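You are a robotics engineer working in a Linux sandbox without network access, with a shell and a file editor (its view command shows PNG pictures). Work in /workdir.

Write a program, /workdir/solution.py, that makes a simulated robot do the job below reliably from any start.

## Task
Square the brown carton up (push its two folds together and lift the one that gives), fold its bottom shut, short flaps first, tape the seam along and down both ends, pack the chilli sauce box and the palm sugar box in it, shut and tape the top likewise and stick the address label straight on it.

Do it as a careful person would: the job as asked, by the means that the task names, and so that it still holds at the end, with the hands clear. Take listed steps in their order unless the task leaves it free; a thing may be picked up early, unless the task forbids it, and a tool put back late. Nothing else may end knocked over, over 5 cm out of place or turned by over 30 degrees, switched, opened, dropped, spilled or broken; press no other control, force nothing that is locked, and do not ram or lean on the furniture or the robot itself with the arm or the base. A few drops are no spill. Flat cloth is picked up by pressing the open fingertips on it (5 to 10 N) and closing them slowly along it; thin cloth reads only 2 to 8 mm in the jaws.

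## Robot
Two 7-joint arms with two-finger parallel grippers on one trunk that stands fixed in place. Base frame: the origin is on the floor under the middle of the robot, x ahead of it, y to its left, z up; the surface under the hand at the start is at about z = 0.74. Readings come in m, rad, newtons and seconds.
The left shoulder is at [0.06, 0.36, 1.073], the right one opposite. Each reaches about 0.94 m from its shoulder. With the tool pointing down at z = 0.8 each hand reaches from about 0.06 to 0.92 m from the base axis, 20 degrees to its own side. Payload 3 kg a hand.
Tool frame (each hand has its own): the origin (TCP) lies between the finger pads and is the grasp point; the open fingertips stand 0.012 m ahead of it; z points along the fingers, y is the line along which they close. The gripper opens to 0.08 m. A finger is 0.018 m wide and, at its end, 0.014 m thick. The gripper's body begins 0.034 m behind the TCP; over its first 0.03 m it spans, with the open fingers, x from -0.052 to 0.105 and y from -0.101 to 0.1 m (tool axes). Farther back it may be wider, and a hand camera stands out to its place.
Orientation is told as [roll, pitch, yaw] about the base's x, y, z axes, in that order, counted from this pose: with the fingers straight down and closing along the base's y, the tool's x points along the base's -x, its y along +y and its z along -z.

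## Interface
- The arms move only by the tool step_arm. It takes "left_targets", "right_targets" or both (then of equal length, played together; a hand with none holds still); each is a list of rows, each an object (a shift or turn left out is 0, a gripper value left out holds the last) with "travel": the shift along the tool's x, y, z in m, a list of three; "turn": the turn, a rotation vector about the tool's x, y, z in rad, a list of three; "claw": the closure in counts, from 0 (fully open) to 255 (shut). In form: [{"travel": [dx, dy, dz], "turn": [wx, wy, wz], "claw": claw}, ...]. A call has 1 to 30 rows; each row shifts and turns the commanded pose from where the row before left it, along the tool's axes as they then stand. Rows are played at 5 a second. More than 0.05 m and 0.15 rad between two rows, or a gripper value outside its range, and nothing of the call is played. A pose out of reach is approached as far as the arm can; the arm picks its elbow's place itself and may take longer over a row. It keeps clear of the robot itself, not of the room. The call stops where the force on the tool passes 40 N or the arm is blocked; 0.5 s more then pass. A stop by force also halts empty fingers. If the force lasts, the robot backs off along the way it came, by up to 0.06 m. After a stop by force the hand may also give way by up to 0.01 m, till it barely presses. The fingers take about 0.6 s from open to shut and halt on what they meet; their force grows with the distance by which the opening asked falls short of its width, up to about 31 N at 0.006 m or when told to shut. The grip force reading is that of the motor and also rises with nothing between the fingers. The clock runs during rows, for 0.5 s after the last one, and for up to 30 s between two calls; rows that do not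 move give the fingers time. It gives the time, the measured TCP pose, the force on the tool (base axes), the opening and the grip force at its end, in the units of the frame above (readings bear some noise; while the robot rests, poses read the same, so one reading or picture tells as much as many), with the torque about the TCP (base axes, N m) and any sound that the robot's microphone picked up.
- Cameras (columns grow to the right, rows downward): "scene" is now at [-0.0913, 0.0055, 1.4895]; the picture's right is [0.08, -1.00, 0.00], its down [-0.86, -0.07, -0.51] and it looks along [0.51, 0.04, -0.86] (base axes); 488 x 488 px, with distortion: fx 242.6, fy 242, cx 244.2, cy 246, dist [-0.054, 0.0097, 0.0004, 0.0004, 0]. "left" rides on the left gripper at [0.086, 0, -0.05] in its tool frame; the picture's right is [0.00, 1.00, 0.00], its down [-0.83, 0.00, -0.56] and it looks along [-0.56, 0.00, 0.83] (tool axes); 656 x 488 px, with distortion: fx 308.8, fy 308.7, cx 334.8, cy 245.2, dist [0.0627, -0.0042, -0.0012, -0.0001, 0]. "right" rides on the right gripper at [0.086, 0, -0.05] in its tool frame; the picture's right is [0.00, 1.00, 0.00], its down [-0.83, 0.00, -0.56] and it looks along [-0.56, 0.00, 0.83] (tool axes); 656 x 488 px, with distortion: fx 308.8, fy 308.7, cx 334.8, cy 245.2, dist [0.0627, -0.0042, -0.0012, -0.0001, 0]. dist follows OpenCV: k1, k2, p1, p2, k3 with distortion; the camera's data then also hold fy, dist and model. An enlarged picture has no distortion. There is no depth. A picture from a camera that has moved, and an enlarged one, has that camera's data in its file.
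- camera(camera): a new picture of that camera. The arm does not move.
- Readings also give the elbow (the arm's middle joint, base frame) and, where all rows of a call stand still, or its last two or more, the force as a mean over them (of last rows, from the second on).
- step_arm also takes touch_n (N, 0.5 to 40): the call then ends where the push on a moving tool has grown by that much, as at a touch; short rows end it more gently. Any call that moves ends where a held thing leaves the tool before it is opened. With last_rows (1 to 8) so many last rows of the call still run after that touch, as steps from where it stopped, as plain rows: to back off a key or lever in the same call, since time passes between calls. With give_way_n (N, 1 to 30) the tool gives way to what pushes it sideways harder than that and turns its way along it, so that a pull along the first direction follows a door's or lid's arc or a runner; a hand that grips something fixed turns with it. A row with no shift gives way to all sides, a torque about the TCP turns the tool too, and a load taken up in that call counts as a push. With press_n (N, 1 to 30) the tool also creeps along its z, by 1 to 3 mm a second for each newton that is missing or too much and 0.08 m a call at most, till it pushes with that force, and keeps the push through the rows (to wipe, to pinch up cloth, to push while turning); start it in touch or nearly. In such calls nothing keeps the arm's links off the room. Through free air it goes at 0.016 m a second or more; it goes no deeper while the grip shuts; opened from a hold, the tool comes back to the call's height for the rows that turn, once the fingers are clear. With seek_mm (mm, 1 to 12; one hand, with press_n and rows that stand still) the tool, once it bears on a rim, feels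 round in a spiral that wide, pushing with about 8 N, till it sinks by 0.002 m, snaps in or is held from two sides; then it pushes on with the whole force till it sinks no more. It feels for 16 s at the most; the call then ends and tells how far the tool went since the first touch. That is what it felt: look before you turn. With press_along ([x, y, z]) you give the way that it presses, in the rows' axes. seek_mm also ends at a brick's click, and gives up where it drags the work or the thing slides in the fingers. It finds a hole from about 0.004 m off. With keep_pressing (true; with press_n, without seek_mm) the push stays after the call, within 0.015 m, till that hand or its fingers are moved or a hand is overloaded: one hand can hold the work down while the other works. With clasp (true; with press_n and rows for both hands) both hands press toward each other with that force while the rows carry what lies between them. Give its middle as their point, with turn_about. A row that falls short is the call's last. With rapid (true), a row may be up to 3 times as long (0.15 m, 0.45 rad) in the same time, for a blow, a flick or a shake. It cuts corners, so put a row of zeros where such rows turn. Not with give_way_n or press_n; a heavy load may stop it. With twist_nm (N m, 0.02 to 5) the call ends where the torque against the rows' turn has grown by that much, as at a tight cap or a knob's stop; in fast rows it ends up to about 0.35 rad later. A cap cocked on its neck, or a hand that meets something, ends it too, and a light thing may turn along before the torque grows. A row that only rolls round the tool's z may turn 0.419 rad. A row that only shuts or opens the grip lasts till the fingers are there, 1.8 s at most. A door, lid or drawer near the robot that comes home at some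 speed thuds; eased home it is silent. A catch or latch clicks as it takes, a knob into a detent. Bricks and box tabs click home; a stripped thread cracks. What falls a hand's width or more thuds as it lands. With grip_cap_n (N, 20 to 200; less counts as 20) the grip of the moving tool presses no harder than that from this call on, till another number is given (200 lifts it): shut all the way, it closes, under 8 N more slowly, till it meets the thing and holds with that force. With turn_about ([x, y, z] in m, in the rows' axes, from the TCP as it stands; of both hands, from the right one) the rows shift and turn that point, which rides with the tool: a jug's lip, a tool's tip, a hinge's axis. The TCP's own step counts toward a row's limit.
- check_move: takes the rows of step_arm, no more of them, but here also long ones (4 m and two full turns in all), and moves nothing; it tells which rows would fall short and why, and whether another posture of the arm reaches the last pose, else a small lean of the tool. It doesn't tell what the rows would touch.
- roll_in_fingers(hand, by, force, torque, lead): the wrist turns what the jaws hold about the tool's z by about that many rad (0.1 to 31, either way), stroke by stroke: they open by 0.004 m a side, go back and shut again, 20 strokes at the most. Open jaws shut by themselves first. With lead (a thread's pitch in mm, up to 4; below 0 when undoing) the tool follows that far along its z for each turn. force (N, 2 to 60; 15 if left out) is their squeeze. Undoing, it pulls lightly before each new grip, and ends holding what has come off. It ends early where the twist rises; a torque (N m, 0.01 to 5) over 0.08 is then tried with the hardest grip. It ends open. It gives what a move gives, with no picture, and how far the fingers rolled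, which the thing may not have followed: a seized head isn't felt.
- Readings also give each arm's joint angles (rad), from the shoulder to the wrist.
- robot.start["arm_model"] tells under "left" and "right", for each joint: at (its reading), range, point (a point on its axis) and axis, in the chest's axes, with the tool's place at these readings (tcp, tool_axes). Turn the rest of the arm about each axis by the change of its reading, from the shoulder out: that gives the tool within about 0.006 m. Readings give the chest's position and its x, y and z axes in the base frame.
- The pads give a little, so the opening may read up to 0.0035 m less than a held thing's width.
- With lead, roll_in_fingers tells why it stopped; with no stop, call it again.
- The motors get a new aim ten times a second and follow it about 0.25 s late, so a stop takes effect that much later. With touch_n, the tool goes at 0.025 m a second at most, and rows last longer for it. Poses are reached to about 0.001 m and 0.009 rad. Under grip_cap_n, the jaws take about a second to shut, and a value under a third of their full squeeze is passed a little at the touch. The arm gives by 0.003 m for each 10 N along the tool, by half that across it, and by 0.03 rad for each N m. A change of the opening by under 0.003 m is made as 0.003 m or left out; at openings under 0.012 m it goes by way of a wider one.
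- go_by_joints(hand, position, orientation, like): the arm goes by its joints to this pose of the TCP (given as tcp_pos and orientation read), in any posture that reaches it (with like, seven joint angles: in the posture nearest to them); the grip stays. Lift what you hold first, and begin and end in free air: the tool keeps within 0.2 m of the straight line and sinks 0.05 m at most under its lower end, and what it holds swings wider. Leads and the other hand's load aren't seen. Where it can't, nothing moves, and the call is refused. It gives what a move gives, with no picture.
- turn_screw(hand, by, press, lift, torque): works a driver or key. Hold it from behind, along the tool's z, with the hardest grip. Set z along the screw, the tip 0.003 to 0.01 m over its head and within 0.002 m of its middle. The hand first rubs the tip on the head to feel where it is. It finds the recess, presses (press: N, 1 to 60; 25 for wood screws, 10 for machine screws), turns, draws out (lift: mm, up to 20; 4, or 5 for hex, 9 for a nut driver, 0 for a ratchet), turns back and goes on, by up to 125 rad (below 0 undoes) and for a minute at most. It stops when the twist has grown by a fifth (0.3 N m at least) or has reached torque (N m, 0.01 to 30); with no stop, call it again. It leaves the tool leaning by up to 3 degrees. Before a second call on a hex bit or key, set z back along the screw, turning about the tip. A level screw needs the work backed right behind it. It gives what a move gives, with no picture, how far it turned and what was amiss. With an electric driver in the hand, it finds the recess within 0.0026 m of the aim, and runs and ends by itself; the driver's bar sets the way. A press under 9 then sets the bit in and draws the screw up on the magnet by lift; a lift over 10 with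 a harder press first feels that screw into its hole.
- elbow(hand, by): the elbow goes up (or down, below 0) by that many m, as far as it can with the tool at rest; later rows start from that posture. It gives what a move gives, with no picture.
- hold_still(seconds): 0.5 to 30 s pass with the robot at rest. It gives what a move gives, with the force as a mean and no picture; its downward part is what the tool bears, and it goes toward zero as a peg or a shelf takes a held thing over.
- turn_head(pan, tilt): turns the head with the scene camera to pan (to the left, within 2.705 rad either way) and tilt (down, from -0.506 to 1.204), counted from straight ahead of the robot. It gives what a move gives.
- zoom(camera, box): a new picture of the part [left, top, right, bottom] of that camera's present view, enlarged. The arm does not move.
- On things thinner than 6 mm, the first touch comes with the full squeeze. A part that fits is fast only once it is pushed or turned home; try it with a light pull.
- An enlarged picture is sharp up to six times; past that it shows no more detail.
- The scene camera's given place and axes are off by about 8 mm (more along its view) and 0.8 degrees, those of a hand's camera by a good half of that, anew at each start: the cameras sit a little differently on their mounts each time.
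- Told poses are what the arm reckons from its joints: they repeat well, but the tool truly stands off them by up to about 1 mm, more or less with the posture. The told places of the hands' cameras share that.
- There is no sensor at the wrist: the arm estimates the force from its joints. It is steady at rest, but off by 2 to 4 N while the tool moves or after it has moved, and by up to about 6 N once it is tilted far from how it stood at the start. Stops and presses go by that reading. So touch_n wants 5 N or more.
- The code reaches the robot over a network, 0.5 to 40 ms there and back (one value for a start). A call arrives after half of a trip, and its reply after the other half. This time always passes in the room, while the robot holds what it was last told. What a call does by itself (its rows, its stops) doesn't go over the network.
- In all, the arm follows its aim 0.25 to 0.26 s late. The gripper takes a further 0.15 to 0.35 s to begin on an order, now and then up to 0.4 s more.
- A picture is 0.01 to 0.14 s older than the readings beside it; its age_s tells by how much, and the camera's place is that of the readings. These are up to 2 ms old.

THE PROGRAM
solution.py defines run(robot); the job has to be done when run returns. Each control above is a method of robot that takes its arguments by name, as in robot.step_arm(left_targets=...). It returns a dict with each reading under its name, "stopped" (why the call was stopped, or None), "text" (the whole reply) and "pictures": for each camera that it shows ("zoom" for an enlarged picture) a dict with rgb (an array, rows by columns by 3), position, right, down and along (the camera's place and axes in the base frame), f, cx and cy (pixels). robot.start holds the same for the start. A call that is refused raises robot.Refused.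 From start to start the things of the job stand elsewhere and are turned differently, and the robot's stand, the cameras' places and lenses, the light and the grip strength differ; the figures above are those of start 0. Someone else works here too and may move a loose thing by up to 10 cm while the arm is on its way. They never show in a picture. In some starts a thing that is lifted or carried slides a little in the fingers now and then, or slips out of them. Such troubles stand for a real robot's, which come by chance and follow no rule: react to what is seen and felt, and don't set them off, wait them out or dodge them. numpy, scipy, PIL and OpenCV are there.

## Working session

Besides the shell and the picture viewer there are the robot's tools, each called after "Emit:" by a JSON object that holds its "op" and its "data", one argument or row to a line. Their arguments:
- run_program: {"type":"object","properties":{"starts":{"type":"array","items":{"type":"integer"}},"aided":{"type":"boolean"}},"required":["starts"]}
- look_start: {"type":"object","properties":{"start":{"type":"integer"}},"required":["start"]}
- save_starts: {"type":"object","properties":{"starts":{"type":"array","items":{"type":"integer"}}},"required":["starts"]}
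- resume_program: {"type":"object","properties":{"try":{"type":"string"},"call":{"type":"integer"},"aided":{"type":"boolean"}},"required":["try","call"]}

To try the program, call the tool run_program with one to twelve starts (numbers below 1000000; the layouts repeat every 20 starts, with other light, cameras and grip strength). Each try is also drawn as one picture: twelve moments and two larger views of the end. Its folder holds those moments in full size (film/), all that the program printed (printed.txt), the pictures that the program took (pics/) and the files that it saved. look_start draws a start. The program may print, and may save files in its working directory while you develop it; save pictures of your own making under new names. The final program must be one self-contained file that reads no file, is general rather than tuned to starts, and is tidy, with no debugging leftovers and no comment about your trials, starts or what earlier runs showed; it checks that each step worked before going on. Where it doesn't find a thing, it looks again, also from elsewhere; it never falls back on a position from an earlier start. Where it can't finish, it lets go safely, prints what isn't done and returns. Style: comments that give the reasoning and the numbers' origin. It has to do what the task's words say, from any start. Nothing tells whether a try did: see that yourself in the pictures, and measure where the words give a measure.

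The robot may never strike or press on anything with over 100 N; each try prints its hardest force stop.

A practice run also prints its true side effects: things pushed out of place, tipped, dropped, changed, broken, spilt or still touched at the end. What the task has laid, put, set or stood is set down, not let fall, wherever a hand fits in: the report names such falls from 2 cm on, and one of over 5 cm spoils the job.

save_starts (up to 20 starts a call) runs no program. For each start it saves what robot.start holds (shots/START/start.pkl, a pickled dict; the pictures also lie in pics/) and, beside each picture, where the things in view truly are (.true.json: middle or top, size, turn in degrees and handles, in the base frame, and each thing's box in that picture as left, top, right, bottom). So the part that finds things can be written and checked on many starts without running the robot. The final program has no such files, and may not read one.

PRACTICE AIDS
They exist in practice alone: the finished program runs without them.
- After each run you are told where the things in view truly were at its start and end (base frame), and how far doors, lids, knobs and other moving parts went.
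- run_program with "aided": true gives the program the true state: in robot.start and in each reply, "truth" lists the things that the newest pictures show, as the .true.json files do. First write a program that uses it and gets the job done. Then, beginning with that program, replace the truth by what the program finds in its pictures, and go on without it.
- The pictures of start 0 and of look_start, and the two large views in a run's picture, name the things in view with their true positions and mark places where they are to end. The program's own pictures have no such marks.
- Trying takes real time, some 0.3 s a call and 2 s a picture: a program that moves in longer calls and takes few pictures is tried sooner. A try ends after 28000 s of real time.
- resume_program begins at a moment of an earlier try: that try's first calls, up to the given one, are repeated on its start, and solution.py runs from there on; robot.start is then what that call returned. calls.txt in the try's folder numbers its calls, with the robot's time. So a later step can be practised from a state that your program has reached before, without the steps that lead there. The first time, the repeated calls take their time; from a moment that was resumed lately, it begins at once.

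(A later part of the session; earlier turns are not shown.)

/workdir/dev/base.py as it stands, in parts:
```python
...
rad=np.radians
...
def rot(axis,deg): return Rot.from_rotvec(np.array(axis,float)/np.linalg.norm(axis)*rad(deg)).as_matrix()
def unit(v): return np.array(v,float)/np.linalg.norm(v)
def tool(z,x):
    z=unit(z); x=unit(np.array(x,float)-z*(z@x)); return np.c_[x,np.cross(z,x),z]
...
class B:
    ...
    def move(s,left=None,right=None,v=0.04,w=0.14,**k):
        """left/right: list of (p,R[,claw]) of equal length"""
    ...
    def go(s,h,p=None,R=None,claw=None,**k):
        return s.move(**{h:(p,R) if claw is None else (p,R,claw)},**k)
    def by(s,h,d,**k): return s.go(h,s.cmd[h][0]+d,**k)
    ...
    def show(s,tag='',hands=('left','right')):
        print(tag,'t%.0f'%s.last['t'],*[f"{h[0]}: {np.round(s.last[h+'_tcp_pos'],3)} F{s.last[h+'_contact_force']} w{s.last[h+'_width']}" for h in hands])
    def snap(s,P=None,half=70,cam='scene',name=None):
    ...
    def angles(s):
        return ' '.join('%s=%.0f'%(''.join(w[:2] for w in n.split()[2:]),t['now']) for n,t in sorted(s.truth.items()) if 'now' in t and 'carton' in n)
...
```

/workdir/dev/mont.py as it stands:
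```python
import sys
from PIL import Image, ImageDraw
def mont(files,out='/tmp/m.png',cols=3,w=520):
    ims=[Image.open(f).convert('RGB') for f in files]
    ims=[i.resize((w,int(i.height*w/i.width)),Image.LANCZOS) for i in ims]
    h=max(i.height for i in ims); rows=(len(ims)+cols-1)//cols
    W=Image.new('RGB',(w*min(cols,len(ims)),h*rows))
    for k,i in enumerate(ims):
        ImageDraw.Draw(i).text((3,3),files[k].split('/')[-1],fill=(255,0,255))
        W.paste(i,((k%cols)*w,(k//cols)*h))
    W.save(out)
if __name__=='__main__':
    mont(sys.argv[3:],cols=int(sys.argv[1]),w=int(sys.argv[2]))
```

```bash
cd /workdir; cat > dev/e1.py <<'E'
C=np.array([0.568,-0.043,0.74]); yaw0=8   # start 1
W=np.array([0.57,-0.10,0.74])
H0=C-0.1185*rot(Z,yaw0)[:,1]; H1=W+0.0835*Y
def poses(psi,phi,over,gl,gr,k,deep=0):
    y=rot(Z,yaw0*(1-k))[:,1]
    H=H0+k*(H1-H0)+0.002*Z
    L=H+0.237*(np.cos(rad(phi))*y+np.sin(rad(phi))*Z); R=H+0.167*(-np.cos(rad(psi))*y+np.sin(rad(psi))*Z)
    d=unit(L-R); out=[]
    for P,s,g,dd in((L,1,gl,deep),(R,-1,gr,0)):
        zt=-(np.cos(rad(g))*Z+np.sin(rad(g))*s*y); Rt=tool(zt,s*y)
        out.append((P+Rt@[0.011,0,0]+(dd-0.0065)*zt-s*d*over/2,Rt))
    return out
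def peek(b,tag='',P=None):
    b.snap(W+0.1*Z if P is None else P,70); T=b.truth
    print(tag,b.angles(),*[(n.split()[-2],T[n]['centre']) for n in('brown carton','brown carton back wall') if n in T],T.get('brown carton',{}).get('yaw'))
def square(b):
    b.r.turn_head(pan=-0.2,tilt=0.8)
    l,r=poses(2,0,-0.016,-10,-3,0)
    up=lambda q,h:(np.r_[q[0][:2],h],q[1],60)
    b.move(up(l,0.95),up(r,0.95))
    b.move(up(l,0.775),up(r,0.775))
    b.move(up(l,0.754),up(r,0.753),v=0.005)
    l,r=poses(2,0,0.014,-10,-3,0)
    b.move(up(l,0.754),up(r,0.753),v=0.003); b.show()
    for a in [(1,5,.014,-10,-3,0),(1,15,.012,-5,0,0),(1,30,.008,0,0,0.0),(10,40,.003,5,5,0.25,.002),(20,50,.001,10,15,0.55,.005),(30,60,.001,15,25,0.8,.008),(40,70,.001,20,30,1,.01),(47,78,.001,20,38,1,.012),(30,82,.0,10,40,1,.012),(15,85,.0,5,35,1,.014),(3,85,-.002,0,20,1,.016)]:
        l,r=poses(*a)
        if a[0]==3: r[0][2]=0.757
        if not b.move(l,r,v=0.01): break
        b.show(a[:2])
        if a[0]>45 or a[1]>84: peek(b)
E
cat > /tmp/m.py <<'E'
def run(robot):
    b=B(robot)
    square(b)
    b.by('right',-0.03*Y+0.01*Z,v=0.005); peek(b,'right off')
    g=0.085+0.012
    pr=W+0.15*Z-g*Y
    b.go('right',pr-0.05*Y+0.05*Z)
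    b.go('right',pr-0.03*Y,tool(Y,-X),0)
    b.go('right',pr-0.004*Y,v=0.01); peek(b,'right in')
    pl=W+0.15*Z+g*Y
    b.move([(pl+0.06*Z+0.012*Y,tool(-Z-Y,Y)),(pl+0.05*Z+0.008*Y,tool(-Y,-Z)),(pl+0.006*Y,tool(-Y,-X),0)],v=0.01); peek(b,'left in')
    b.move((pl-0.004*Y,None),(pr+0.004*Y,None),v=0.003); b.show('clasp'); peek(b)
    c=W+0.15*Z
    def hands(c,a,gap): 
        Q=rot(Y,a); return (c+gap*Y,Q@tool(-Y,-X)),(c-gap*Y,Q@tool(Y,-X))
    b.move(*hands(c+0.07*Z,0,g-0.004),v=0.015); b.show('up'); peek(b,P=c)
    b.move(*hands(c+0.07*Z,90,g-0.004),v=0.015,w=0.1); b.show('turned'); peek(b,P=c)
    b.move(*hands(W+0.142*Z,90,g-0.004),v=0.015); b.show('near'); peek(b,P=c)
    b.move(*hands(W+0.136*Z,90,g-0.004),v=0.002); b.show('down'); peek(b,P=c)
    b.move(*hands(W+0.136*Z,90,g+0.03),v=0.005); b.show('off'); peek(b,P=c)
E
cat dev/base.py dev/e1.py /tmp/m.py > solution.py
```

```text
(no output)
```

Emit:
{"op": "run_program", "data": {
  "starts": [1],
  "aided": true
}}

```text
start 1: the program ran to its end; ended at 46 s after 39 calls; force stops 5, the hardest at 47 N; side effects: kit carton left top is still touched; picture: runs/016_start1/film.png
truly, at the start (base frame, m): brown carton middle [0.568, -0.043, 0.742], turned -82.0 degrees; chilli sauce box middle [0.486, 0.154, 0.775], turned 1.0 degrees; brown carton inside top [0.524, -0.049, 0.828], turned -82.0 degrees; palm sugar box middle [0.529, 0.325, 0.765], turned 56.0 degrees; address label middle [0.673, 0.227, 0.815], turned -98.0 degrees; brown carton back bottom flap middle [0.499, -0.224, 0.752], turned to 0.0 degrees (shut 90.0, open 0.0); brown carton back wall middle [0.592, -0.211, 0.752], turned to 178.0 degrees (shut 90.0, open 0.0); brown carton back top flap middle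 [0.685, -0.198, 0.752], turned to 0.0 degrees (shut 90.0, open 0.0); brown carton front bottom flap middle [0.476, -0.056, 0.742], turned to 0.0 degrees (shut 90.0, open 0.0); brown carton left bottom flap middle [0.474, -0.02, 0.749], turned to 0.0 degrees (shut 90.0, open 0.0); brown carton left wall middle [0.564, -0.008, 0.749], turned to 2.0 degrees (shut 90.0, open 0.0); brown carton front top flap middle [0.661, -0.029, 0.742], turned to 0.0 degrees (shut 90.0, open 0.0); brown carton left top flap middle [0.653, 0.005, 0.749], turned to 0.0 degrees (shut 90.0, open 0.0); label feeder middle [0.699, 0.223, 0.777], turned -98.0 degrees; leaflet middle [0.899, -0.094, 0.873], turned -103.0 degrees; red tape gun middle [0.695, -0.485, 0.769], turned 22.0 degrees
truly, at the end (base frame, m): brown carton middle [0.511, 0.023, 0.781], turned -75.0 degrees; chilli sauce box middle [0.486, 0.154, 0.775], turned 1.0 degrees; brown carton inside top [0.475, -0.016, 0.863], turned -75.0 degrees; palm sugar box middle [0.529, 0.325, 0.765], turned 56.0 degrees; address label middle [0.673, 0.227, 0.815], turned -98.0 degrees; brown carton left top flap middle [0.59, 0.073, 0.824], turned to 1.0 degrees (shut 90.0, open 0.0); brown carton left wall middle [0.504, 0.05, 0.825], turned to 19.4 degrees (shut 90.0, open 0.0); brown carton front top flap middle [0.601, 0.047, 0.781], turned to 0.0 degrees (shut 90.0, open 0.0); brown carton back wall middle [0.554, -0.142, 0.786], turned to 160.6 degrees (shut 90.0, open 0.0); brown carton back bottom flap middle [0.463, -0.166, 0.786], turned to 0.0 degrees (shut 90.0, open 0.0); brown carton back top flap middle [0.645, -0.118, 0.786], turned to 0.0 degrees (shut 90.0, open 0.0); brown carton left bottom flap middle [0.417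, 0.027, 0.825], turned to 0.1 degrees (shut 90.0, open 0.0); brown carton right bottom flap middle [0.474, -0.192, 0.742], turned to 0.2 degrees (shut 90.0, open 0.0); brown carton front bottom flap middle [0.42, 0.0, 0.781], turned to -0.0 degrees (shut 90.0, open 0.0); label feeder middle [0.699, 0.223, 0.777], turned -98.0 degrees; red tape gun middle [0.695, -0.485, 0.769], turned 22.0 degrees
truly, parts that move: brown carton back bottom flap turns from 90 (shut) to 0 (open) degrees: 0 at the start, 0 to 0 on the way, 0 at the end; brown carton back wall turns from 90 (shut) to 0 (open) degrees: 178 at the start, 50.5 to 178 on the way, 160.6 at the end; brown carton back top flap turns from 90 (shut) to 0 (open) degrees: 0 at the start, 0 to 0 on the way, 0 at the end; brown carton front bottom flap turns from 90 (shut) to 0 (open) degrees: 0 at the start, 0 to 0 on the way, -0 at the end; brown carton left bottom flap turns from 90 (shut) to 0 (open) degrees: 0 at the start, 0 to 0.1 on the way, 0.1 at the end; brown carton left wall turns from 90 (shut) to 0 (open) degrees: 2 at the start, 2 to 129.5 on the way, 19.4 at the end; brown carton front top flap turns from 90 (shut) to 0 (open) degrees: 0 at the start, 0 to 0 on the way, 0 at the end; brown carton left top flap turns from 90 (shut) to 0 (open) degrees: 0 at the start, 0 to 1.4 on the way, 1 at the end
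is now the measured one']
OFF right [ 0.0004 -0.0051 -0.055 ] 0.007 ['stops so far: 4, the hardest at 47 N\nstopped in row 5 (left hand): the force on the tool passed its limit at 46 N (the readings are from after the stop); the commanded pose is now the measured one']
STOP stopped in row 5 (left hand): the force on the tool passed its limit at 46 N (the readings are from after the stop); the commanded pose is now the measured one
up t38 l: [0.584 0.01  1.006] F[0.3, 3.4, 7.5] w0.0606 r: [ 0.57  -0.198  0.905] F[1.5, -2.4, -1.4] w0.0801
 babofl=0 batofl=0 bawa=100 frbofl=0 frtofl=0 lebofl=0 letofl=0 lewa=80 ribofl=0 ritofl=0 riwa=80 ('brown', [0.577, -0.001, 0.861]) ('back', [0.573, -0.175, 0.862]) -92.0
OFF left [0.0183 0.023  0.0371] 1.905 ['stops so far: 5, the hardest at 47 N\nstopped in row 11 (left hand): the force on the tool passed its limit at 40 N (the readings are from after the stop); the commanded pose is now the measured one']
OFF right [ 0.0006 -0.0099 -0.0381] 1.065 ['stops so far: 5, the hardest at 47 N\nstopped in row 11 (left hand): the force on the tool passed its limit at 40 N (the readings are from after the stop); the commanded pose is now the measured one']
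STOP stopped in row 11 (left hand): the force on the tool passed its limit at 40 N (the readings are from after the stop); the commanded pose is now the measured one
turned t40 l: [0.588 0.016 0.997] F[0.4, 1.0, -1.7] w0.0611 r: [ 0.571 -0.203  0.922] F[0.5, -2.7, -0.5] w0.0801
 babofl=0 batofl=0 bawa=130 frbofl=0 frtofl=0 lebofl=0 letofl=1 lewa=50 ribofl=0 ritofl=0 riwa=50 ('brown', [0.55, -0.008, 0.835]) ('back', [0.558, -0.18, 0.838]) -87.0
near t43 l: [ 0.569 -0.008  0.884] F[1.3, 2.1, -0.9] w0.0611 r: [ 0.571 -0.194  0.881] F[1.5, -2.9, -0.7] w0.0801
 babofl=0 batofl=0 bawa=158 frbofl=-0 frtofl=-0 lebofl=0 letofl=1 lewa=22 ribofl=0 ritofl=0 riwa=22 ('brown', [0.51, 0.023, 0.781]) ('back', [0.554, -0.142, 0.794]) -75.0
down t45 l: [ 0.57  -0.008  0.878] F[0.5, 1.2, -0.6] w0.0611 r: [ 0.57  -0.194  0.876] F[1.8, -3.5, -0.3] w0.0801
 babofl=0 batofl=0 bawa=161 frbofl=-0 frtofl=-0 lebofl=0 letofl=1 lewa=19 ribofl=0 ritofl=0 riwa=19 ('brown', [0.511, 0.023, 0.781]) ('back', [0.554, -0.142, 0.785]) -75.0
off t46 l: [0.569 0.026 0.879] F[0.1, 0.3, -0.9] w0.0611 r: [ 0.57  -0.228  0.876] F[0.2, -2.9, -0.6] w0.0801
 babofl=0 batofl=0 bawa=161 frbofl=-0 frtofl=0 lebofl=0 letofl=1 lewa=19 ribofl=0 ritofl=0 riwa=19 ('brown', [0.511, 0.023, 0.781]) ('back', [0.554, -0.142, 0.786]) -75.0
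```

```bash
cd /workdir; cut -c1-230 runs/016_start1/printed.txt | head -32; ls runs/016_start1/pics | grep png; rm -f /tmp/m.png; python dev/mont.py 4 380 $(ls runs/016_start1/pics/*zoom*.png | head -8)
```

```text
 t9 l: [0.551 0.084 0.754] F[-4.0, 15.4, 5.9] w0.0611 r: [ 0.609 -0.338  0.753] F[2.4, -18.1, -0.1] w0.0611
(1, 5) t10 l: [0.55  0.084 0.768] F[-2.4, 16.0, 0.1] w0.0611 r: [ 0.609 -0.338  0.753] F[1.5, -18.2, 1.4] w0.0611
(1, 15) t11 l: [0.552 0.078 0.809] F[-1.2, 16.3, 1.2] w0.0611 r: [ 0.61  -0.339  0.753] F[2.1, -16.9, -0.5] w0.0611
(1, 30) t13 l: [0.555 0.055 0.868] F[-1.8, 14.2, 6.5] w0.0611 r: [ 0.609 -0.342  0.752] F[1.1, -15.0, -0.2] w0.0611
(10, 40) t15 l: [0.562 0.07  0.9  ] F[-0.3, 11.5, 6.7] w0.0611 r: [ 0.6   -0.305  0.778] F[1.1, -15.6, 0.8] w0.0611
(20, 50) t16 l: [0.568 0.084 0.927] F[-0.4, 7.8, 6.1] w0.0611 r: [ 0.589 -0.259  0.806] F[1.2, -17.9, 5.1] w0.0611
(30, 60) t18 l: [0.57  0.083 0.944] F[0.4, 1.6, -0.6] w0.0611 r: [ 0.578 -0.204  0.828] F[0.1, -4.3, -0.4] w0.0611
(40, 70) t20 l: [0.57  0.074 0.958] F[1.6, 3.0, -0.9] w0.0611 r: [ 0.572 -0.16   0.854] F[-0.5, -9.7, 8.2] w0.0608
(47, 78) t21 l: [0.571 0.042 0.972] F[-1.7, 6.4, 14.5] w0.0608 r: [ 0.57  -0.143  0.864] F[-0.4, -3.9, -1.8] w0.0611
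 babofl=0 batofl=0 bawa=50 frbofl=0 frtofl=0 lebofl=0 letofl=0 lewa=130 ribofl=0 ritofl=0 riwa=130 ('brown', [0.572, -0.014, 0.852]) ('back', [0.573, -0.1, 1.002]) -90.0
(30, 82) t23 l: [0.572 0.028 0.979] F[0.6, 8.8, 16.9] w0.0611 r: [ 0.571 -0.181  0.829] F[-3.7, -13.9, 10.2] w0.0611
(15, 85) t24 l: [0.573 0.017 0.985] F[-1.6, 12.6, 28.9] w0.0611 r: [ 0.574 -0.206  0.793] F[-1.3, -29.9, 16.6] w0.0611
 babofl=0 batofl=0 bawa=76 frbofl=0 frtofl=0 lebofl=0 letofl=0 lewa=104 ribofl=0 ritofl=0 riwa=104 ('brown', [0.574, -0.022, 0.858]) ('back', [0.575, -0.175, 0.94]) -90.0
OFF left [0.0051 0.0046 0.0229] 0.07 ['stops so far: 1, the hardest at 42 N\nstopped in row 3 (left hand): the force on the tool passed its limit at 42 N (the readings are from after the stop); the commanded pose is now the measur
OFF right [ 0.0046 -0.0102  0.0239] 0.226 ['stops so far: 1, the hardest at 42 N\nstopped in row 3 (left hand): the force on the tool passed its limit at 42 N (the readings are from after the stop); the commanded pose is now the m
STOP stopped in row 3 (left hand): the force on the tool passed its limit at 42 N (the readings are from after the stop); the commanded pose is now the measured one
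right off babofl=0 batofl=0 bawa=97 frbofl=0 frtofl=0 lebofl=0 letofl=0 lewa=83 ribofl=0 ritofl=0 riwa=83 ('brown', [0.575, -0.007, 0.862]) ('back', [0.572, -0.18, 0.863]) -91.0
right in babofl=0 batofl=0 bawa=97 frbofl=0 frtofl=0 lebofl=0 letofl=0 lewa=83 ribofl=0 ritofl=0 riwa=83 ('brown', [0.575, -0.007, 0.862]) ('back', [0.572, -0.18, 0.863]) -91.0
OFF left [0.0063 0.0099 0.1044] 1.895 ['stops so far: 2, the hardest at 47 N\nstopped in row 4 (left hand): the force on the tool passed its limit at 47 N (the readings are from after the stop); the commanded pose is now the measu
STOP stopped in row 4 (left hand): the force on the tool passed its limit at 47 N (the readings are from after the stop); the commanded pose is now the measured one
left in babofl=0 batofl=0 bawa=97 frbofl=0 frtofl=0 lebofl=0 letofl=0 lewa=83 ribofl=0 ritofl=0 riwa=83 ('brown', [0.575, -0.008, 0.862]) ('back', [0.573, -0.182, 0.863]) -91.0
OFF left [0.0066 0.0122 0.0895] 0.018 ['stops so far: 3, the hardest at 47 N\nstopped in row 8 (left hand): the force on the tool passed its limit at 45 N (the readings are from after the stop); the commanded pose is now the measu
STOP stopped in row 8 (left hand): the force on the tool passed its limit at 45 N (the readings are from after the stop); the commanded pose is now the measured one
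clasp t36 l: [0.578 0.008 0.997] F[2.1, 0.9, 6.7] w0.0608 r: [ 0.57  -0.199  0.889] F[1.0, -3.1, -0.9] w0.0801
 babofl=0 batofl=0 bawa=97 frbofl=0 frtofl=0 lebofl=0 letofl=0 lewa=83 ribofl=0 ritofl=0 riwa=83 ('brown', [0.575, -0.007, 0.862]) ('back', [0.572, -0.181, 0.863]) -90.0
OFF left [0.014  0.0174 0.0462] 1.495 ['stops so far: 4, the hardest at 47 N\nstopped in row 5 (left hand): the force on the tool passed its limit at 46 N (the readings are from after the stop); the commanded pose is now the measu
OFF right [ 0.0004 -0.0051 -0.055 ] 0.007 ['stops so far: 4, the hardest at 47 N\nstopped in row 5 (left hand): the force on the tool passed its limit at 46 N (the readings are from after the stop); the commanded pose is now the m
STOP stopped in row 5 (left hand): the force on the tool passed its limit at 46 N (the readings are from after the stop); the commanded pose is now the measured one
up t38 l: [0.584 0.01  1.006] F[0.3, 3.4, 7.5] w0.0606 r: [ 0.57  -0.198  0.905] F[1.5, -2.4, -1.4] w0.0801
 babofl=0 batofl=0 bawa=100 frbofl=0 frtofl=0 lebofl=0 letofl=0 lewa=80 ribofl=0 ritofl=0 riwa=80 ('brown', [0.577, -0.001, 0.861]) ('back', [0.573, -0.175, 0.862]) -92.0
OFF left [0.0183 0.023  0.0371] 1.905 ['stops so far: 5, the hardest at 47 N\nstopped in row 11 (left hand): the force on the tool passed its limit at 40 N (the readings are from after the stop); the commanded pose is now the meas
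OFF right [ 0.0006 -0.0099 -0.0381] 1.065 ['stops so far: 5, the hardest at 47 N\nstopped in row 11 (left hand): the force on the tool passed its limit at 40 N (the readings are from after the stop); the commanded pose is now the 
000_left.png
000_right.png
000_scene.png
017_scene.png
018_zoom.png
021_zoom.png
025_zoom.png
030_zoom.png
032_zoom.png
034_zoom.png
036_zoom.png
039_zoom.png
041_zoom.png
043_zoom.png
046_zoom.png
```

View /tmp/m.png

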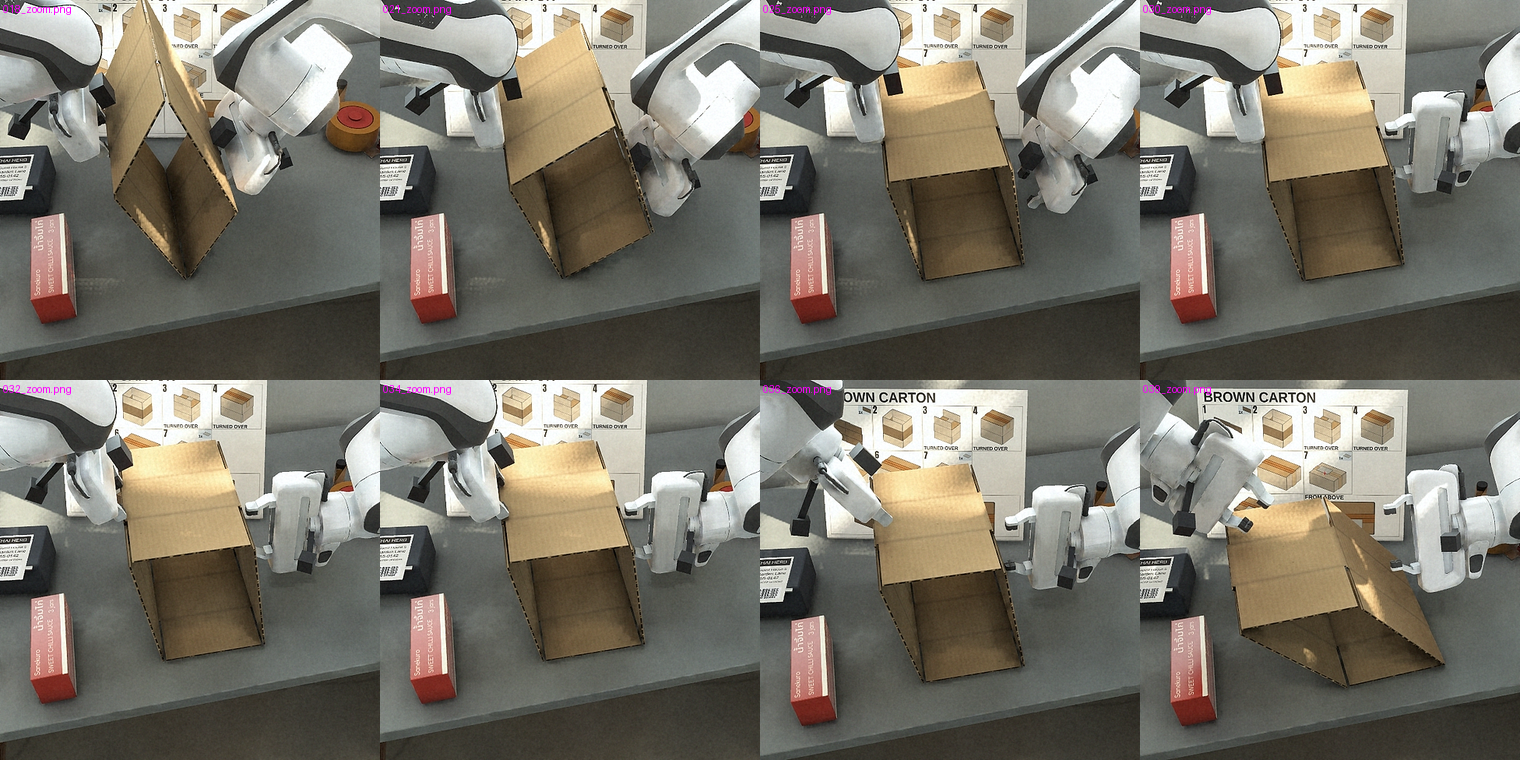

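```bash
cd /workdir; cat > /tmp/m.py <<'E'
def run(robot):
    b=B(robot)
    peek(b); b.show()
    b.by('left',-0.004*Z)
    g=0.085+0.012
    c=np.array([0.57,-0.123,0.89])
    pr=c-g*Y
    b.go('right',pr-0.08*Y+0.03*Z)
    b.go('right',pr-0.05*Y,tool(Y,-X),0); peek(b,'right in')
    b.by('left',-0.045*Y-0.006*Z,v=0.005); b.show(); peek(b,'leaned')
    b.by('left',0.03*Z,v=0.003); b.show(); peek(b,'left off')
    robot.hold_still(seconds=3); peek(b,'left off')
    pl=c+g*Y
    b.go('left',pl+0.05*Y+0.14*Z)
    b.go('left',pl+0.05*Y+0.03*Z,tool(-Y,-X),0)
    b.go('left',pl+0.01*Y); peek(b,'left in')
    b.move((pl-0.004*Y,None),(pr+0.004*Y,None),v=0.004); b.show('clasp'); peek(b)
    def hands(c,a,gap): 
        Q=rot(Y,a); return (c+gap*Y,Q@tool(-Y,-X)),(c-gap*Y,Q@tool(Y,-X))
    b.move(*hands(c+0.07*Z,0,g-0.004),v=0.015); b.show('up'); peek(b,P=c)
    b.move(*hands(c+0.07*Z,90,g-0.004),v=0.015,w=0.1); b.show('turned'); peek(b,P=c)
    b.move(*hands(W+0.142*Z,90,g-0.004),v=0.015); b.show('near'); peek(b,P=c)
    b.move(*hands(W+0.136*Z,90,g-0.004),v=0.002); b.show('down'); peek(b,P=c)
    b.move(*hands(W+0.136*Z,90,g+0.03),v=0.005); b.show('off'); peek(b,P=c)
E
cat dev/base.py dev/e1.py /tmp/m.py > solution.py
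```

```text
(no output)
```

Emit:
{"op": "resume_program", "data": {
  "try": "015_start1",
  "call": 24,
  "aided": true
}}

```text
start 1: the program ran to its end; ended at 63 s after 28 calls; force stops 0; side effects: none; picture: runs/017_start1/film.png
truly, at the start (base frame, m): brown carton middle [0.568, -0.043, 0.742], turned -82.0 degrees; chilli sauce box middle [0.486, 0.154, 0.775], turned 1.0 degrees; brown carton inside top [0.524, -0.049, 0.828], turned -82.0 degrees; palm sugar box middle [0.529, 0.325, 0.765], turned 56.0 degrees; address label middle [0.673, 0.227, 0.815], turned -98.0 degrees; brown carton back bottom flap middle [0.499, -0.224, 0.752], turned to 0.0 degrees (shut 90.0, open 0.0); brown carton back wall middle [0.592, -0.211, 0.752], turned to 178.0 degrees (shut 90.0, open 0.0); brown carton back top flap middle [0.685, -0.198, 0.752], turned to 0.0 degrees (shut 90.0, open 0.0); brown carton front bottom flap middle [0.476, -0.056, 0.742], turned to 0.0 degrees (shut 90.0, open 0.0); brown carton left bottom flap middle [0.474, -0.02, 0.749], turned to 0.0 degrees (shut 90.0, open 0.0); brown carton left wall middle [0.564, -0.008, 0.749], turned to 2.0 degrees (shut 90.0, open 0.0); brown carton front top flap middle [0.661, -0.029, 0.742], turned to 0.0 degrees (shut 90.0, open 0.0); brown carton left top flap middle [0.653, 0.005, 0.749], turned to 0.0 degrees (shut 90.0, open 0.0); label feeder middle [0.699, 0.223, 0.777], turned -98.0 degrees; leaflet middle [0.899, -0.094, 0.873], turned -103.0 degrees; red tape gun middle [0.695, -0.485, 0.769], turned 22.0 degrees
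truly, at the end (base frame, m): brown carton middle [0.549, -0.004, 0.742], turned -88.0 degrees; chilli sauce box middle [0.486, 0.157, 0.775], turned 2.0 degrees; brown carton inside top [0.504, -0.006, 0.828], turned -88.0 degrees; palm sugar box middle [0.529, 0.325, 0.765], turned 56.0 degrees; address label middle [0.673, 0.227, 0.815], turned -98.0 degrees; brown carton back wall middle [0.554, -0.169, 0.788], turned to 165.5 degrees (shut 90.0, open 0.0); brown carton left wall middle [0.548, 0.034, 0.767], turned to 14.5 degrees (shut 90.0, open 0.0); brown carton left top flap middle [0.638, 0.037, 0.767], turned to 0.2 degrees (shut 90.0, open 0.0); brown carton back top flap middle [0.648, -0.166, 0.788], turned to 0.0 degrees (shut 90.0, open 0.0); brown carton back bottom flap middle [0.461, -0.172, 0.788], turned to 0.0 degrees (shut 90.0, open 0.0); brown carton right bottom flap middle [0.466, -0.21, 0.763], turned to 0.1 degrees (shut 90.0, open 0.0); brown carton front top flap middle [0.643, -0.001, 0.742], turned to -0.1 degrees (shut 90.0, open 0.0); brown carton left bottom flap middle [0.458, 0.031, 0.767], turned to 0.2 degrees (shut 90.0, open 0.0); brown carton front bottom flap middle [0.455, -0.007, 0.742], turned to 0.0 degrees (shut 90.0, open 0.0); label feeder middle [0.699, 0.223, 0.777], turned -98.0 degrees; red tape gun middle [0.695, -0.485, 0.769], turned 22.0 degrees
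truly, parts that move: brown carton back bottom flap turns from 90 (shut) to 0 (open) degrees: 0 at the start, 0 to 0 on the way, 0 at the end; brown carton back wall turns from 90 (shut) to 0 (open) degrees: 178 at the start, 53.3 to 178 on the way, 165.5 at the end; brown carton back top flap turns from 90 (shut) to 0 (open) degrees: 0 at the start, 0 to 0 on the way, 0 at the end; brown carton front bottom flap turns from 90 (shut) to 0 (open) degrees: 0 at the start, 0 to 0.1 on the way, 0 at the end; brown carton left bottom flap turns from 90 (shut) to 0 (open) degrees: 0 at the start, 0 to 0.2 on the way, 0.2 at the end; brown carton left wall turns from 90 (shut) to 0 (open) degrees: 2 at the start, 2 to 126.7 on the way, 14.5 at the end; brown carton front top flap turns from 90 (shut) to 0 (open) degrees: 0 at the start, -0.1 to 0 on the way, -0.1 at the end; brown carton left top flap turns from 90 (shut) to 0 (open) degrees: 0 at the start, 0 to 0.2 on the way, 0.2 at the end
07 ribofl=0 ritofl=0 riwa=107 ('brown', [0.572, -0.069, 0.859]) ('back', [0.573, -0.243, 0.86]) 90.0
OFF left [-0.0003  0.0029 -0.0144] 0.022 []
 t41 l: [ 0.57  -0.092  1.   ] F[0.6, 2.8, 0.0] w0.0611 r: [ 0.57  -0.273  0.889] F[1.1, -7.9, -1.6] w0.0798
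left off babofl=0 batofl=0 bawa=74 frbofl=0 frtofl=0 lebofl=0 letofl=0 lewa=106 ribofl=0 ritofl=0 riwa=106 ('brown', [0.571, -0.057, 0.874]) ('back', [0.572, -0.231, 0.862]) 90.0
left off babofl=0 batofl=0 bawa=74 frbofl=0 frtofl=0 lebofl=0 letofl=0 lewa=106 ribofl=0 ritofl=0 riwa=106 ('brown', [0.571, -0.058, 0.874]) ('back', [0.573, -0.231, 0.862]) 90.0
left in babofl=-0 batofl=-0 bawa=178 frbofl=0 frtofl=-0 lebofl=0 letofl=0 lewa=2 ribofl=0 ritofl=0 riwa=2 ('brown', [0.552, 0.004, 0.79]) ('back', [0.558, -0.164, 0.768]) -88.0
clasp t53 l: [ 0.571 -0.035  0.9  ] F[1.8, -1.7, 23.6] w0.0801 r: [ 0.57  -0.216  0.89 ] F[0.7, -3.6, -0.5] w0.0801
 babofl=0 batofl=0 bawa=178 frbofl=0 frtofl=-0 lebofl=0 letofl=0 lewa=2 ribofl=0 ritofl=0 riwa=2 ('brown', [0.551, -0.012, 0.787]) ('back', [0.557, -0.181, 0.767]) -88.0
up t55 l: [ 0.57  -0.031  0.96 ] F[0.4, 1.0, -1.5] w0.0801 r: [ 0.571 -0.216  0.959] F[0.9, -2.8, -1.9] w0.0801
 babofl=0 batofl=0 bawa=166 frbofl=0 frtofl=-0 lebofl=0 letofl=0 lewa=14 ribofl=0 ritofl=0 riwa=14 ('brown', [0.549, -0.004, 0.742]) ('back', [0.554, -0.169, 0.788]) -88.0
turned t58 l: [ 0.57  -0.031  0.961] F[1.4, 1.3, -0.8] w0.0801 r: [ 0.571 -0.216  0.959] F[1.4, -3.1, -0.3] w0.0801
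 babofl=0 batofl=0 bawa=166 frbofl=0 frtofl=-0 lebofl=0 letofl=0 lewa=14 ribofl=0 ritofl=0 riwa=14 ('brown', [0.549, -0.004, 0.742]) ('back', [0.554, -0.169, 0.788]) -88.0
near t60 l: [ 0.57  -0.009  0.883] F[0.3, 1.5, -0.3] w0.0801 r: [ 0.571 -0.193  0.881] F[1.4, -3.4, 0.7] w0.0801
 babofl=0 batofl=0 bawa=166 frbofl=0 frtofl=-0 lebofl=0 letofl=0 lewa=14 ribofl=0 ritofl=0 riwa=14 ('brown', [0.549, -0.004, 0.742]) ('back', [0.554, -0.169, 0.788]) -88.0
down t61 l: [ 0.57  -0.008  0.877] F[1.4, 1.7, -0.7] w0.0801 r: [ 0.571 -0.193  0.875] F[1.6, -3.5, -0.1] w0.0801
 babofl=0 batofl=0 bawa=166 frbofl=0 frtofl=-0 lebofl=0 letofl=0 lewa=14 ribofl=0 ritofl=0 riwa=14 ('brown', [0.549, -0.004, 0.742]) ('back', [0.554, -0.169, 0.788]) -88.0
off t63 l: [0.571 0.026 0.878] F[0.5, 0.9, -1.2] w0.0801 r: [ 0.571 -0.227  0.875] F[0.9, -2.5, -1.0] w0.0801
 babofl=0 batofl=0 bawa=166 frbofl=0 frtofl=-0 lebofl=0 letofl=0 lewa=14 ribofl=0 ritofl=0 riwa=14 ('brown', [0.549, -0.004, 0.742]) ('back', [0.554, -0.169, 0.788]) -88.0
```

```bash
cd /workdir; cut -c1-230 runs/017_start1/printed.txt | head -9; rm -f /tmp/m.png; python dev/mont.py 3 400 $(ls runs/017_start1/pics/*zoom*.png | head -6)
```

```text
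 babofl=0 batofl=0 bawa=85 frbofl=0 frtofl=0 lebofl=0 letofl=0 lewa=95 ribofl=0 ritofl=0 riwa=95 ('brown', [0.571, -0.047, 0.863]) ('back', [0.572, -0.221, 0.863]) 90.0
 t31 l: [ 0.57  -0.05   0.994] F[-0.6, -3.0, 20.6] w0.0611 r: [ 0.57  -0.3    0.962] F[0.7, -0.9, 0.4] w0.0611
right in babofl=0 batofl=0 bawa=84 frbofl=0 frtofl=0 lebofl=0 letofl=0 lewa=96 ribofl=0 ritofl=0 riwa=96 ('brown', [0.571, -0.048, 0.863]) ('back', [0.572, -0.221, 0.863]) 90.0
 t38 l: [ 0.571 -0.094  0.986] F[-1.5, 3.1, 26.0] w0.0611 r: [ 0.57  -0.278  0.889] F[1.7, -16.1, -1.0] w0.0798
leaned babofl=0 batofl=0 bawa=73 frbofl=0 frtofl=0 lebofl=0 letofl=0 lewa=107 ribofl=0 ritofl=0 riwa=107 ('brown', [0.572, -0.069, 0.859]) ('back', [0.573, -0.243, 0.86]) 90.0
OFF left [-0.0003  0.0029 -0.0144] 0.022 []
 t41 l: [ 0.57  -0.092  1.   ] F[0.6, 2.8, 0.0] w0.0611 r: [ 0.57  -0.273  0.889] F[1.1, -7.9, -1.6] w0.0798
left off babofl=0 batofl=0 bawa=74 frbofl=0 frtofl=0 lebofl=0 letofl=0 lewa=106 ribofl=0 ritofl=0 riwa=106 ('brown', [0.571, -0.057, 0.874]) ('back', [0.572, -0.231, 0.862]) 90.0
left off babofl=0 batofl=0 bawa=74 frbofl=0 frtofl=0 lebofl=0 letofl=0 lewa=106 ribofl=0 ritofl=0 riwa=106 ('brown', [0.571, -0.058, 0.874]) ('back', [0.573, -0.231, 0.862]) 90.0
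```

View /tmp/m.png

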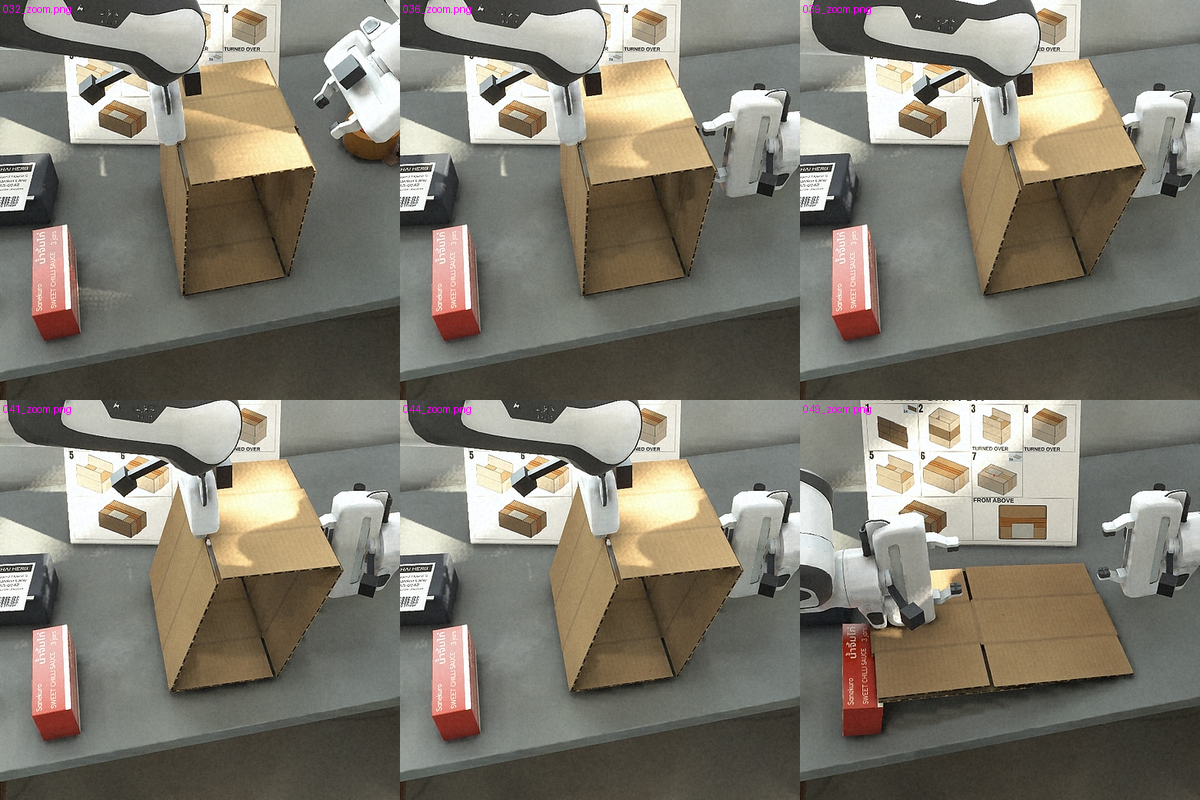

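```bash
cd /workdir; cat > dev/e1.py <<'E'
C=np.array([0.568,-0.043,0.74]); yaw0=8   # start 1
W=np.array([0.57,-0.10,0.74])
H0=C-0.1185*rot(Z,yaw0)[:,1]; H1=W+0.0835*Y
CORNER=np.array([-0.009,0,0.012])
def leaning(s,y,g): return tool(-(np.cos(rad(g))*Z+np.sin(rad(g))*s*y),s*np.cos(rad(g))*y-np.sin(rad(g))*Z)
def poses(psi,phi,over,gl,gr,k,deep=0):
    y=rot(Z,yaw0*(1-k))[:,1]
    H=H0+k*(H1-H0)+0.002*Z
    L=H+0.237*(np.cos(rad(phi))*y+np.sin(rad(phi))*Z); R=H+0.167*(-np.cos(rad(psi))*y+np.sin(rad(psi))*Z)
    d=unit(L-R); out=[]
    for P,s,g in((L,1,gl),(R,-1,gr)):
        Rt=leaning(s,y,g); K=P+s*d*(0.002-over/2)
        if s>0: K=K-deep*unit(L-H)
        else: K=K-0.004*Z*min(1,psi/10)
        out.append((K-Rt@CORNER,Rt))
    return out
def peek(b,tag='',P=None):
    b.snap(W+0.1*Z if P is None else P,70); T=b.truth
    print(tag,b.angles(),*[(n.split()[-2],T[n]['centre']) for n in('brown carton','brown carton back wall') if n in T],T.get('brown carton',{}).get('yaw'))
def square(b):
    b.r.turn_head(pan=-0.2,tilt=0.8)
    l,r=poses(2,0,-0.016,-10,-3,0)
    up=lambda q,h:(np.r_[q[0][:2],h],q[1],60)
    b.move(up(l,0.95),up(r,0.95))
    b.move(up(l,0.775),up(r,0.775))
    b.move(up(l,0.754),up(r,0.753),v=0.005)
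    l,r=poses(2,0,0.014,-10,-3,0)
    b.move(up(l,0.754),up(r,0.753),v=0.003); b.show()
    for a in [(0,5,.014,-10,-3,0,0),(0,15,.012,-5,0,0,.002),(0,30,.008,5,0,0.0,.003),(10,40,.002,20,5,0.3,.004),(20,50,-.001,35,15,0.65,.005),(25,60,-.003,50,22,1,.006),(15,72,-.004,65,25,1,.008),(6,82,-.004,80,30,1,.01)]:
        l,r=poses(*a); r[0][2]=max(r[0][2],0.753)
        if not b.move(l,r,v=0.01): break
        b.show(a[:2])
        if a[1]>55: peek(b)
    g=0.085+0.012+0.002
    def at(s,z,lean):
        R=leaning(s,Y,lean); return (W+s*0.087*Y+(z-0.74)*Z-R@CORNER,R)
    pr=W+0.15*Z-g*Y; pl=W+0.15*Z+g*Y
    b.move(right=[at(-1,0.80,45),at(-1,0.86,60),at(-1,0.92,90),(pr,tool(Y,-X),0)],v=0.015); b.show(); peek(b,'right in')
    b.move([at(1,0.96,90),(pl,tool(-Y,-X),0)],v=0.01); peek(b,'left in')
    b.move((pl-0.006*Y,None),(pr+0.006*Y,None),v=0.003); b.show('clasp'); peek(b)
E
cat > /tmp/m.py <<'E'
def run(robot):
    b=B(robot)
    square(b)
    g=0.097
    c=W+0.15*Z
    def hands(c,a,gap): 
        Q=rot(Y,a); return (c+gap*Y,Q@tool(-Y,-X)),(c-gap*Y,Q@tool(Y,-X))
    b.move(*hands(c+0.07*Z,0,g-0.004),v=0.015); b.show('up')
    b.move(*hands(c+0.07*Z,90,g-0.004),v=0.015,w=0.1); b.show('turned'); peek(b,P=c)
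    b.move(*hands(W+0.142*Z,90,g-0.004),v=0.015); b.show('near'); peek(b,P=c)
    b.move(*hands(W+0.136*Z,90,g-0.004),v=0.002); b.show('down')
    b.move(*hands(W+0.136*Z,90,g+0.03),v=0.005); b.show('off'); peek(b,P=c)
E
cat dev/base.py dev/e1.py /tmp/m.py > solution.py
```

```text
(no output)
```

Emit:
{"op": "run_program", "data": {
  "starts": [1],
  "aided": true
}}

```text
start 1: the program ran to its end; ended at 42 s after 31 calls; force stops 0; side effects: kit carton front bottom is still touched; picture: runs/018_start1/film.png
truly, at the start (base frame, m): brown carton middle [0.568, -0.043, 0.742], turned -82.0 degrees; chilli sauce box middle [0.486, 0.154, 0.775], turned 1.0 degrees; brown carton inside top [0.524, -0.049, 0.828], turned -82.0 degrees; palm sugar box middle [0.529, 0.325, 0.765], turned 56.0 degrees; address label middle [0.673, 0.227, 0.815], turned -98.0 degrees; brown carton back bottom flap middle [0.499, -0.224, 0.752], turned to 0.0 degrees (shut 90.0, open 0.0); brown carton back wall middle [0.592, -0.211, 0.752], turned to 178.0 degrees (shut 90.0, open 0.0); brown carton back top flap middle [0.685, -0.198, 0.752], turned to 0.0 degrees (shut 90.0, open 0.0); brown carton front bottom flap middle [0.476, -0.056, 0.742], turned to 0.0 degrees (shut 90.0, open 0.0); brown carton left bottom flap middle [0.474, -0.02, 0.749], turned to 0.0 degrees (shut 90.0, open 0.0); brown carton left wall middle [0.564, -0.008, 0.749], turned to 2.0 degrees (shut 90.0, open 0.0); brown carton front top flap middle [0.661, -0.029, 0.742], turned to 0.0 degrees (shut 90.0, open 0.0); brown carton left top flap middle [0.653, 0.005, 0.749], turned to 0.0 degrees (shut 90.0, open 0.0); label feeder middle [0.699, 0.223, 0.777], turned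 -98.0 degrees; leaflet middle [0.899, -0.094, 0.873], turned -103.0 degrees; red tape gun middle [0.695, -0.485, 0.769], turned 22.0 degrees
truly, at the end (base frame, m): brown carton middle [0.551, -0.06, 0.848], turned -108.0 degrees; chilli sauce box middle [0.485, 0.156, 0.775], turned 2.0 degrees; brown carton inside top [0.496, -0.091, 0.922], turned -108.0 degrees; palm sugar box middle [0.529, 0.325, 0.765], turned 56.0 degrees; address label middle [0.673, 0.227, 0.815], turned -98.0 degrees; brown carton back top flap middle [0.59, -0.247, 0.808], turned to -0.0 degrees (shut 90.0, open 0.0); brown carton left wall middle [0.557, -0.043, 0.895], turned to 18.2 degrees (shut 90.0, open 0.0); brown carton back wall middle [0.5, -0.219, 0.81], turned to 161.8 degrees (shut 90.0, open 0.0); brown carton left bottom flap middle [0.472, -0.016, 0.897], turned to 0.1 degrees (shut 90.0, open 0.0); brown carton left top flap middle [0.643, -0.07, 0.893], turned to 0.1 degrees (shut 90.0, open 0.0); brown carton front bottom flap middle [0.462, -0.031, 0.85], turned to 0.0 degrees (shut 90.0, open 0.0); brown carton front top flap middle [0.641, -0.088, 0.846], turned to 0.6 degrees (shut 90.0, open 0.0); brown carton back bottom flap middle [0.411, -0.191, 0.812], turned to 0.0 degrees (shut 90.0, open 0.0); brown carton right bottom flap middle [0.408, -0.208, 0.765], turned to 0.2 degrees (shut 90.0, open 0.0); label feeder middle [0.699, 0.223, 0.777], turned -98.0 degrees; red tape gun middle [0.695, -0.485, 0.769], turned 22.0 degrees
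truly, parts that move: brown carton back bottom flap turns from 90 (shut) to 0 (open) degrees: 0 at the start, 0 to 0 on the way, 0 at the end; brown carton back wall turns from 90 (shut) to 0 (open) degrees: 178 at the start, 92.5 to 178 on the way, 161.8 at the end; brown carton back top flap turns from 90 (shut) to 0 (open) degrees: 0 at the start, 0 to 1.6 on the way, -0 at the end; brown carton front bottom flap turns from 90 (shut) to 0 (open) degrees: 0 at the start, 0 to 0 on the way, 0 at the end; brown carton left bottom flap turns from 90 (shut) to 0 (open) degrees: 0 at the start, 0 to 0.1 on the way, 0.1 at the end; brown carton left wall turns from 90 (shut) to 0 (open) degrees: 2 at the start, 2 to 87.5 on the way, 18.2 at the end; brown carton front top flap turns from 90 (shut) to 0 (open) degrees: 0 at the start, 0 to 2.3 on the way, 0.6 at the end; brown carton left top flap turns from 90 (shut) to 0 (open) degrees: 0 at the start, -1.8 to 0.1 on the way, 0.1 at the end
ofl=0 lewa=86 ribofl=0 ritofl=0 riwa=86 ('brown', [0.571, 0.037, 0.842]) ('back', [0.571, -0.114, 0.928]) -90.0
(15, 72) t20 l: [0.57  0.075 0.964] F[-2.2, 11.5, 14.6] w0.0611 r: [ 0.571 -0.199  0.788] F[-0.6, -11.7, 2.0] w0.0611
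 babofl=0 batofl=0 bawa=92 frbofl=0 frtofl=0 lebofl=0 letofl=0 lewa=88 ribofl=0 ritofl=0 riwa=88 ('brown', [0.571, 0.016, 0.853]) ('back', [0.571, -0.148, 0.912]) -90.0
(6, 82) t22 l: [0.57  0.032 0.964] F[1.5, 3.6, 0.0] w0.0611 r: [ 0.57  -0.199  0.76 ] F[0.1, -1.4, 0.1] w0.0611
 babofl=0 batofl=0 bawa=98 frbofl=0 frtofl=0 lebofl=0 letofl=0 lewa=82 ribofl=0 ritofl=0 riwa=82 ('brown', [0.57, 0.003, 0.866]) ('back', [0.57, -0.17, 0.863]) -90.0
 t27 l: [0.57  0.032 0.962] F[0.3, 2.6, -3.7] w0.0611 r: [ 0.571 -0.201  0.893] F[2.7, -5.9, 9.4] w0.0801
right in babofl=0 batofl=2 bawa=178 frbofl=0 frtofl=2 lebofl=0 letofl=-2 lewa=2 ribofl=0 ritofl=-1 riwa=2 ('brown', [0.491, -0.075, 0.906]) ('back', [0.5, -0.218, 0.815]) -86.0
left in babofl=0 batofl=1 bawa=178 frbofl=0 frtofl=1 lebofl=0 letofl=-1 lewa=2 ribofl=0 ritofl=-0 riwa=2 ('brown', [0.521, -0.064, 0.908]) ('back', [0.508, -0.207, 0.816]) -95.0
clasp t32 l: [ 0.57  -0.005  0.891] F[-0.5, 7.6, 0.2] w0.0798 r: [ 0.571 -0.198  0.892] F[1.9, -12.0, 7.8] w0.0801
 babofl=0 batofl=1 bawa=178 frbofl=0 frtofl=1 lebofl=0 letofl=-1 lewa=2 ribofl=0 ritofl=-0 riwa=2 ('brown', [0.521, -0.063, 0.91]) ('back', [0.508, -0.205, 0.817]) -95.0
up t33 l: [ 0.569 -0.008  0.96 ] F[0.7, 0.7, -2.4] w0.0798 r: [ 0.57  -0.194  0.96 ] F[1.4, -2.3, -1.4] w0.0801
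turned t37 l: [ 0.57  -0.008  0.96 ] F[1.0, 2.4, -1.4] w0.0801 r: [ 0.57  -0.193  0.96 ] F[0.2, -2.9, -1.4] w0.0801
 babofl=0 batofl=1 bawa=154 frbofl=0 frtofl=1 lebofl=0 letofl=-1 lewa=26 ribofl=0 ritofl=0 riwa=26 ('brown', [0.556, -0.077, 0.916]) ('back', [0.506, -0.223, 0.841]) -110.0
near t39 l: [ 0.569 -0.008  0.882] F[0.2, 1.8, -1.1] w0.0801 r: [ 0.57  -0.194  0.882] F[1.2, -4.3, 0.4] w0.0801
 babofl=0 batofl=0 bawa=166 frbofl=0 frtofl=1 lebofl=0 letofl=0 lewa=14 ribofl=0 ritofl=1 riwa=14 ('brown', [0.551, -0.093, 0.855]) ('back', [0.502, -0.25, 0.808]) -108.0
down t40 l: [ 0.569 -0.007  0.876] F[1.3, 1.8, -1.4] w0.0801 r: [ 0.57  -0.193  0.876] F[1.1, -3.7, 0.4] w0.0801
off t42 l: [0.57  0.027 0.876] F[0.9, 0.5, -2.0] w0.0801 r: [ 0.57  -0.228  0.876] F[0.4, -2.9, -1.3] w0.0801
 babofl=0 batofl=-0 bawa=162 frbofl=0 frtofl=1 lebofl=0 letofl=0 lewa=18 ribofl=0 ritofl=1 riwa=18 ('brown', [0.551, -0.06, 0.848]) ('back', [0.5, -0.219, 0.81]) -108.0
```

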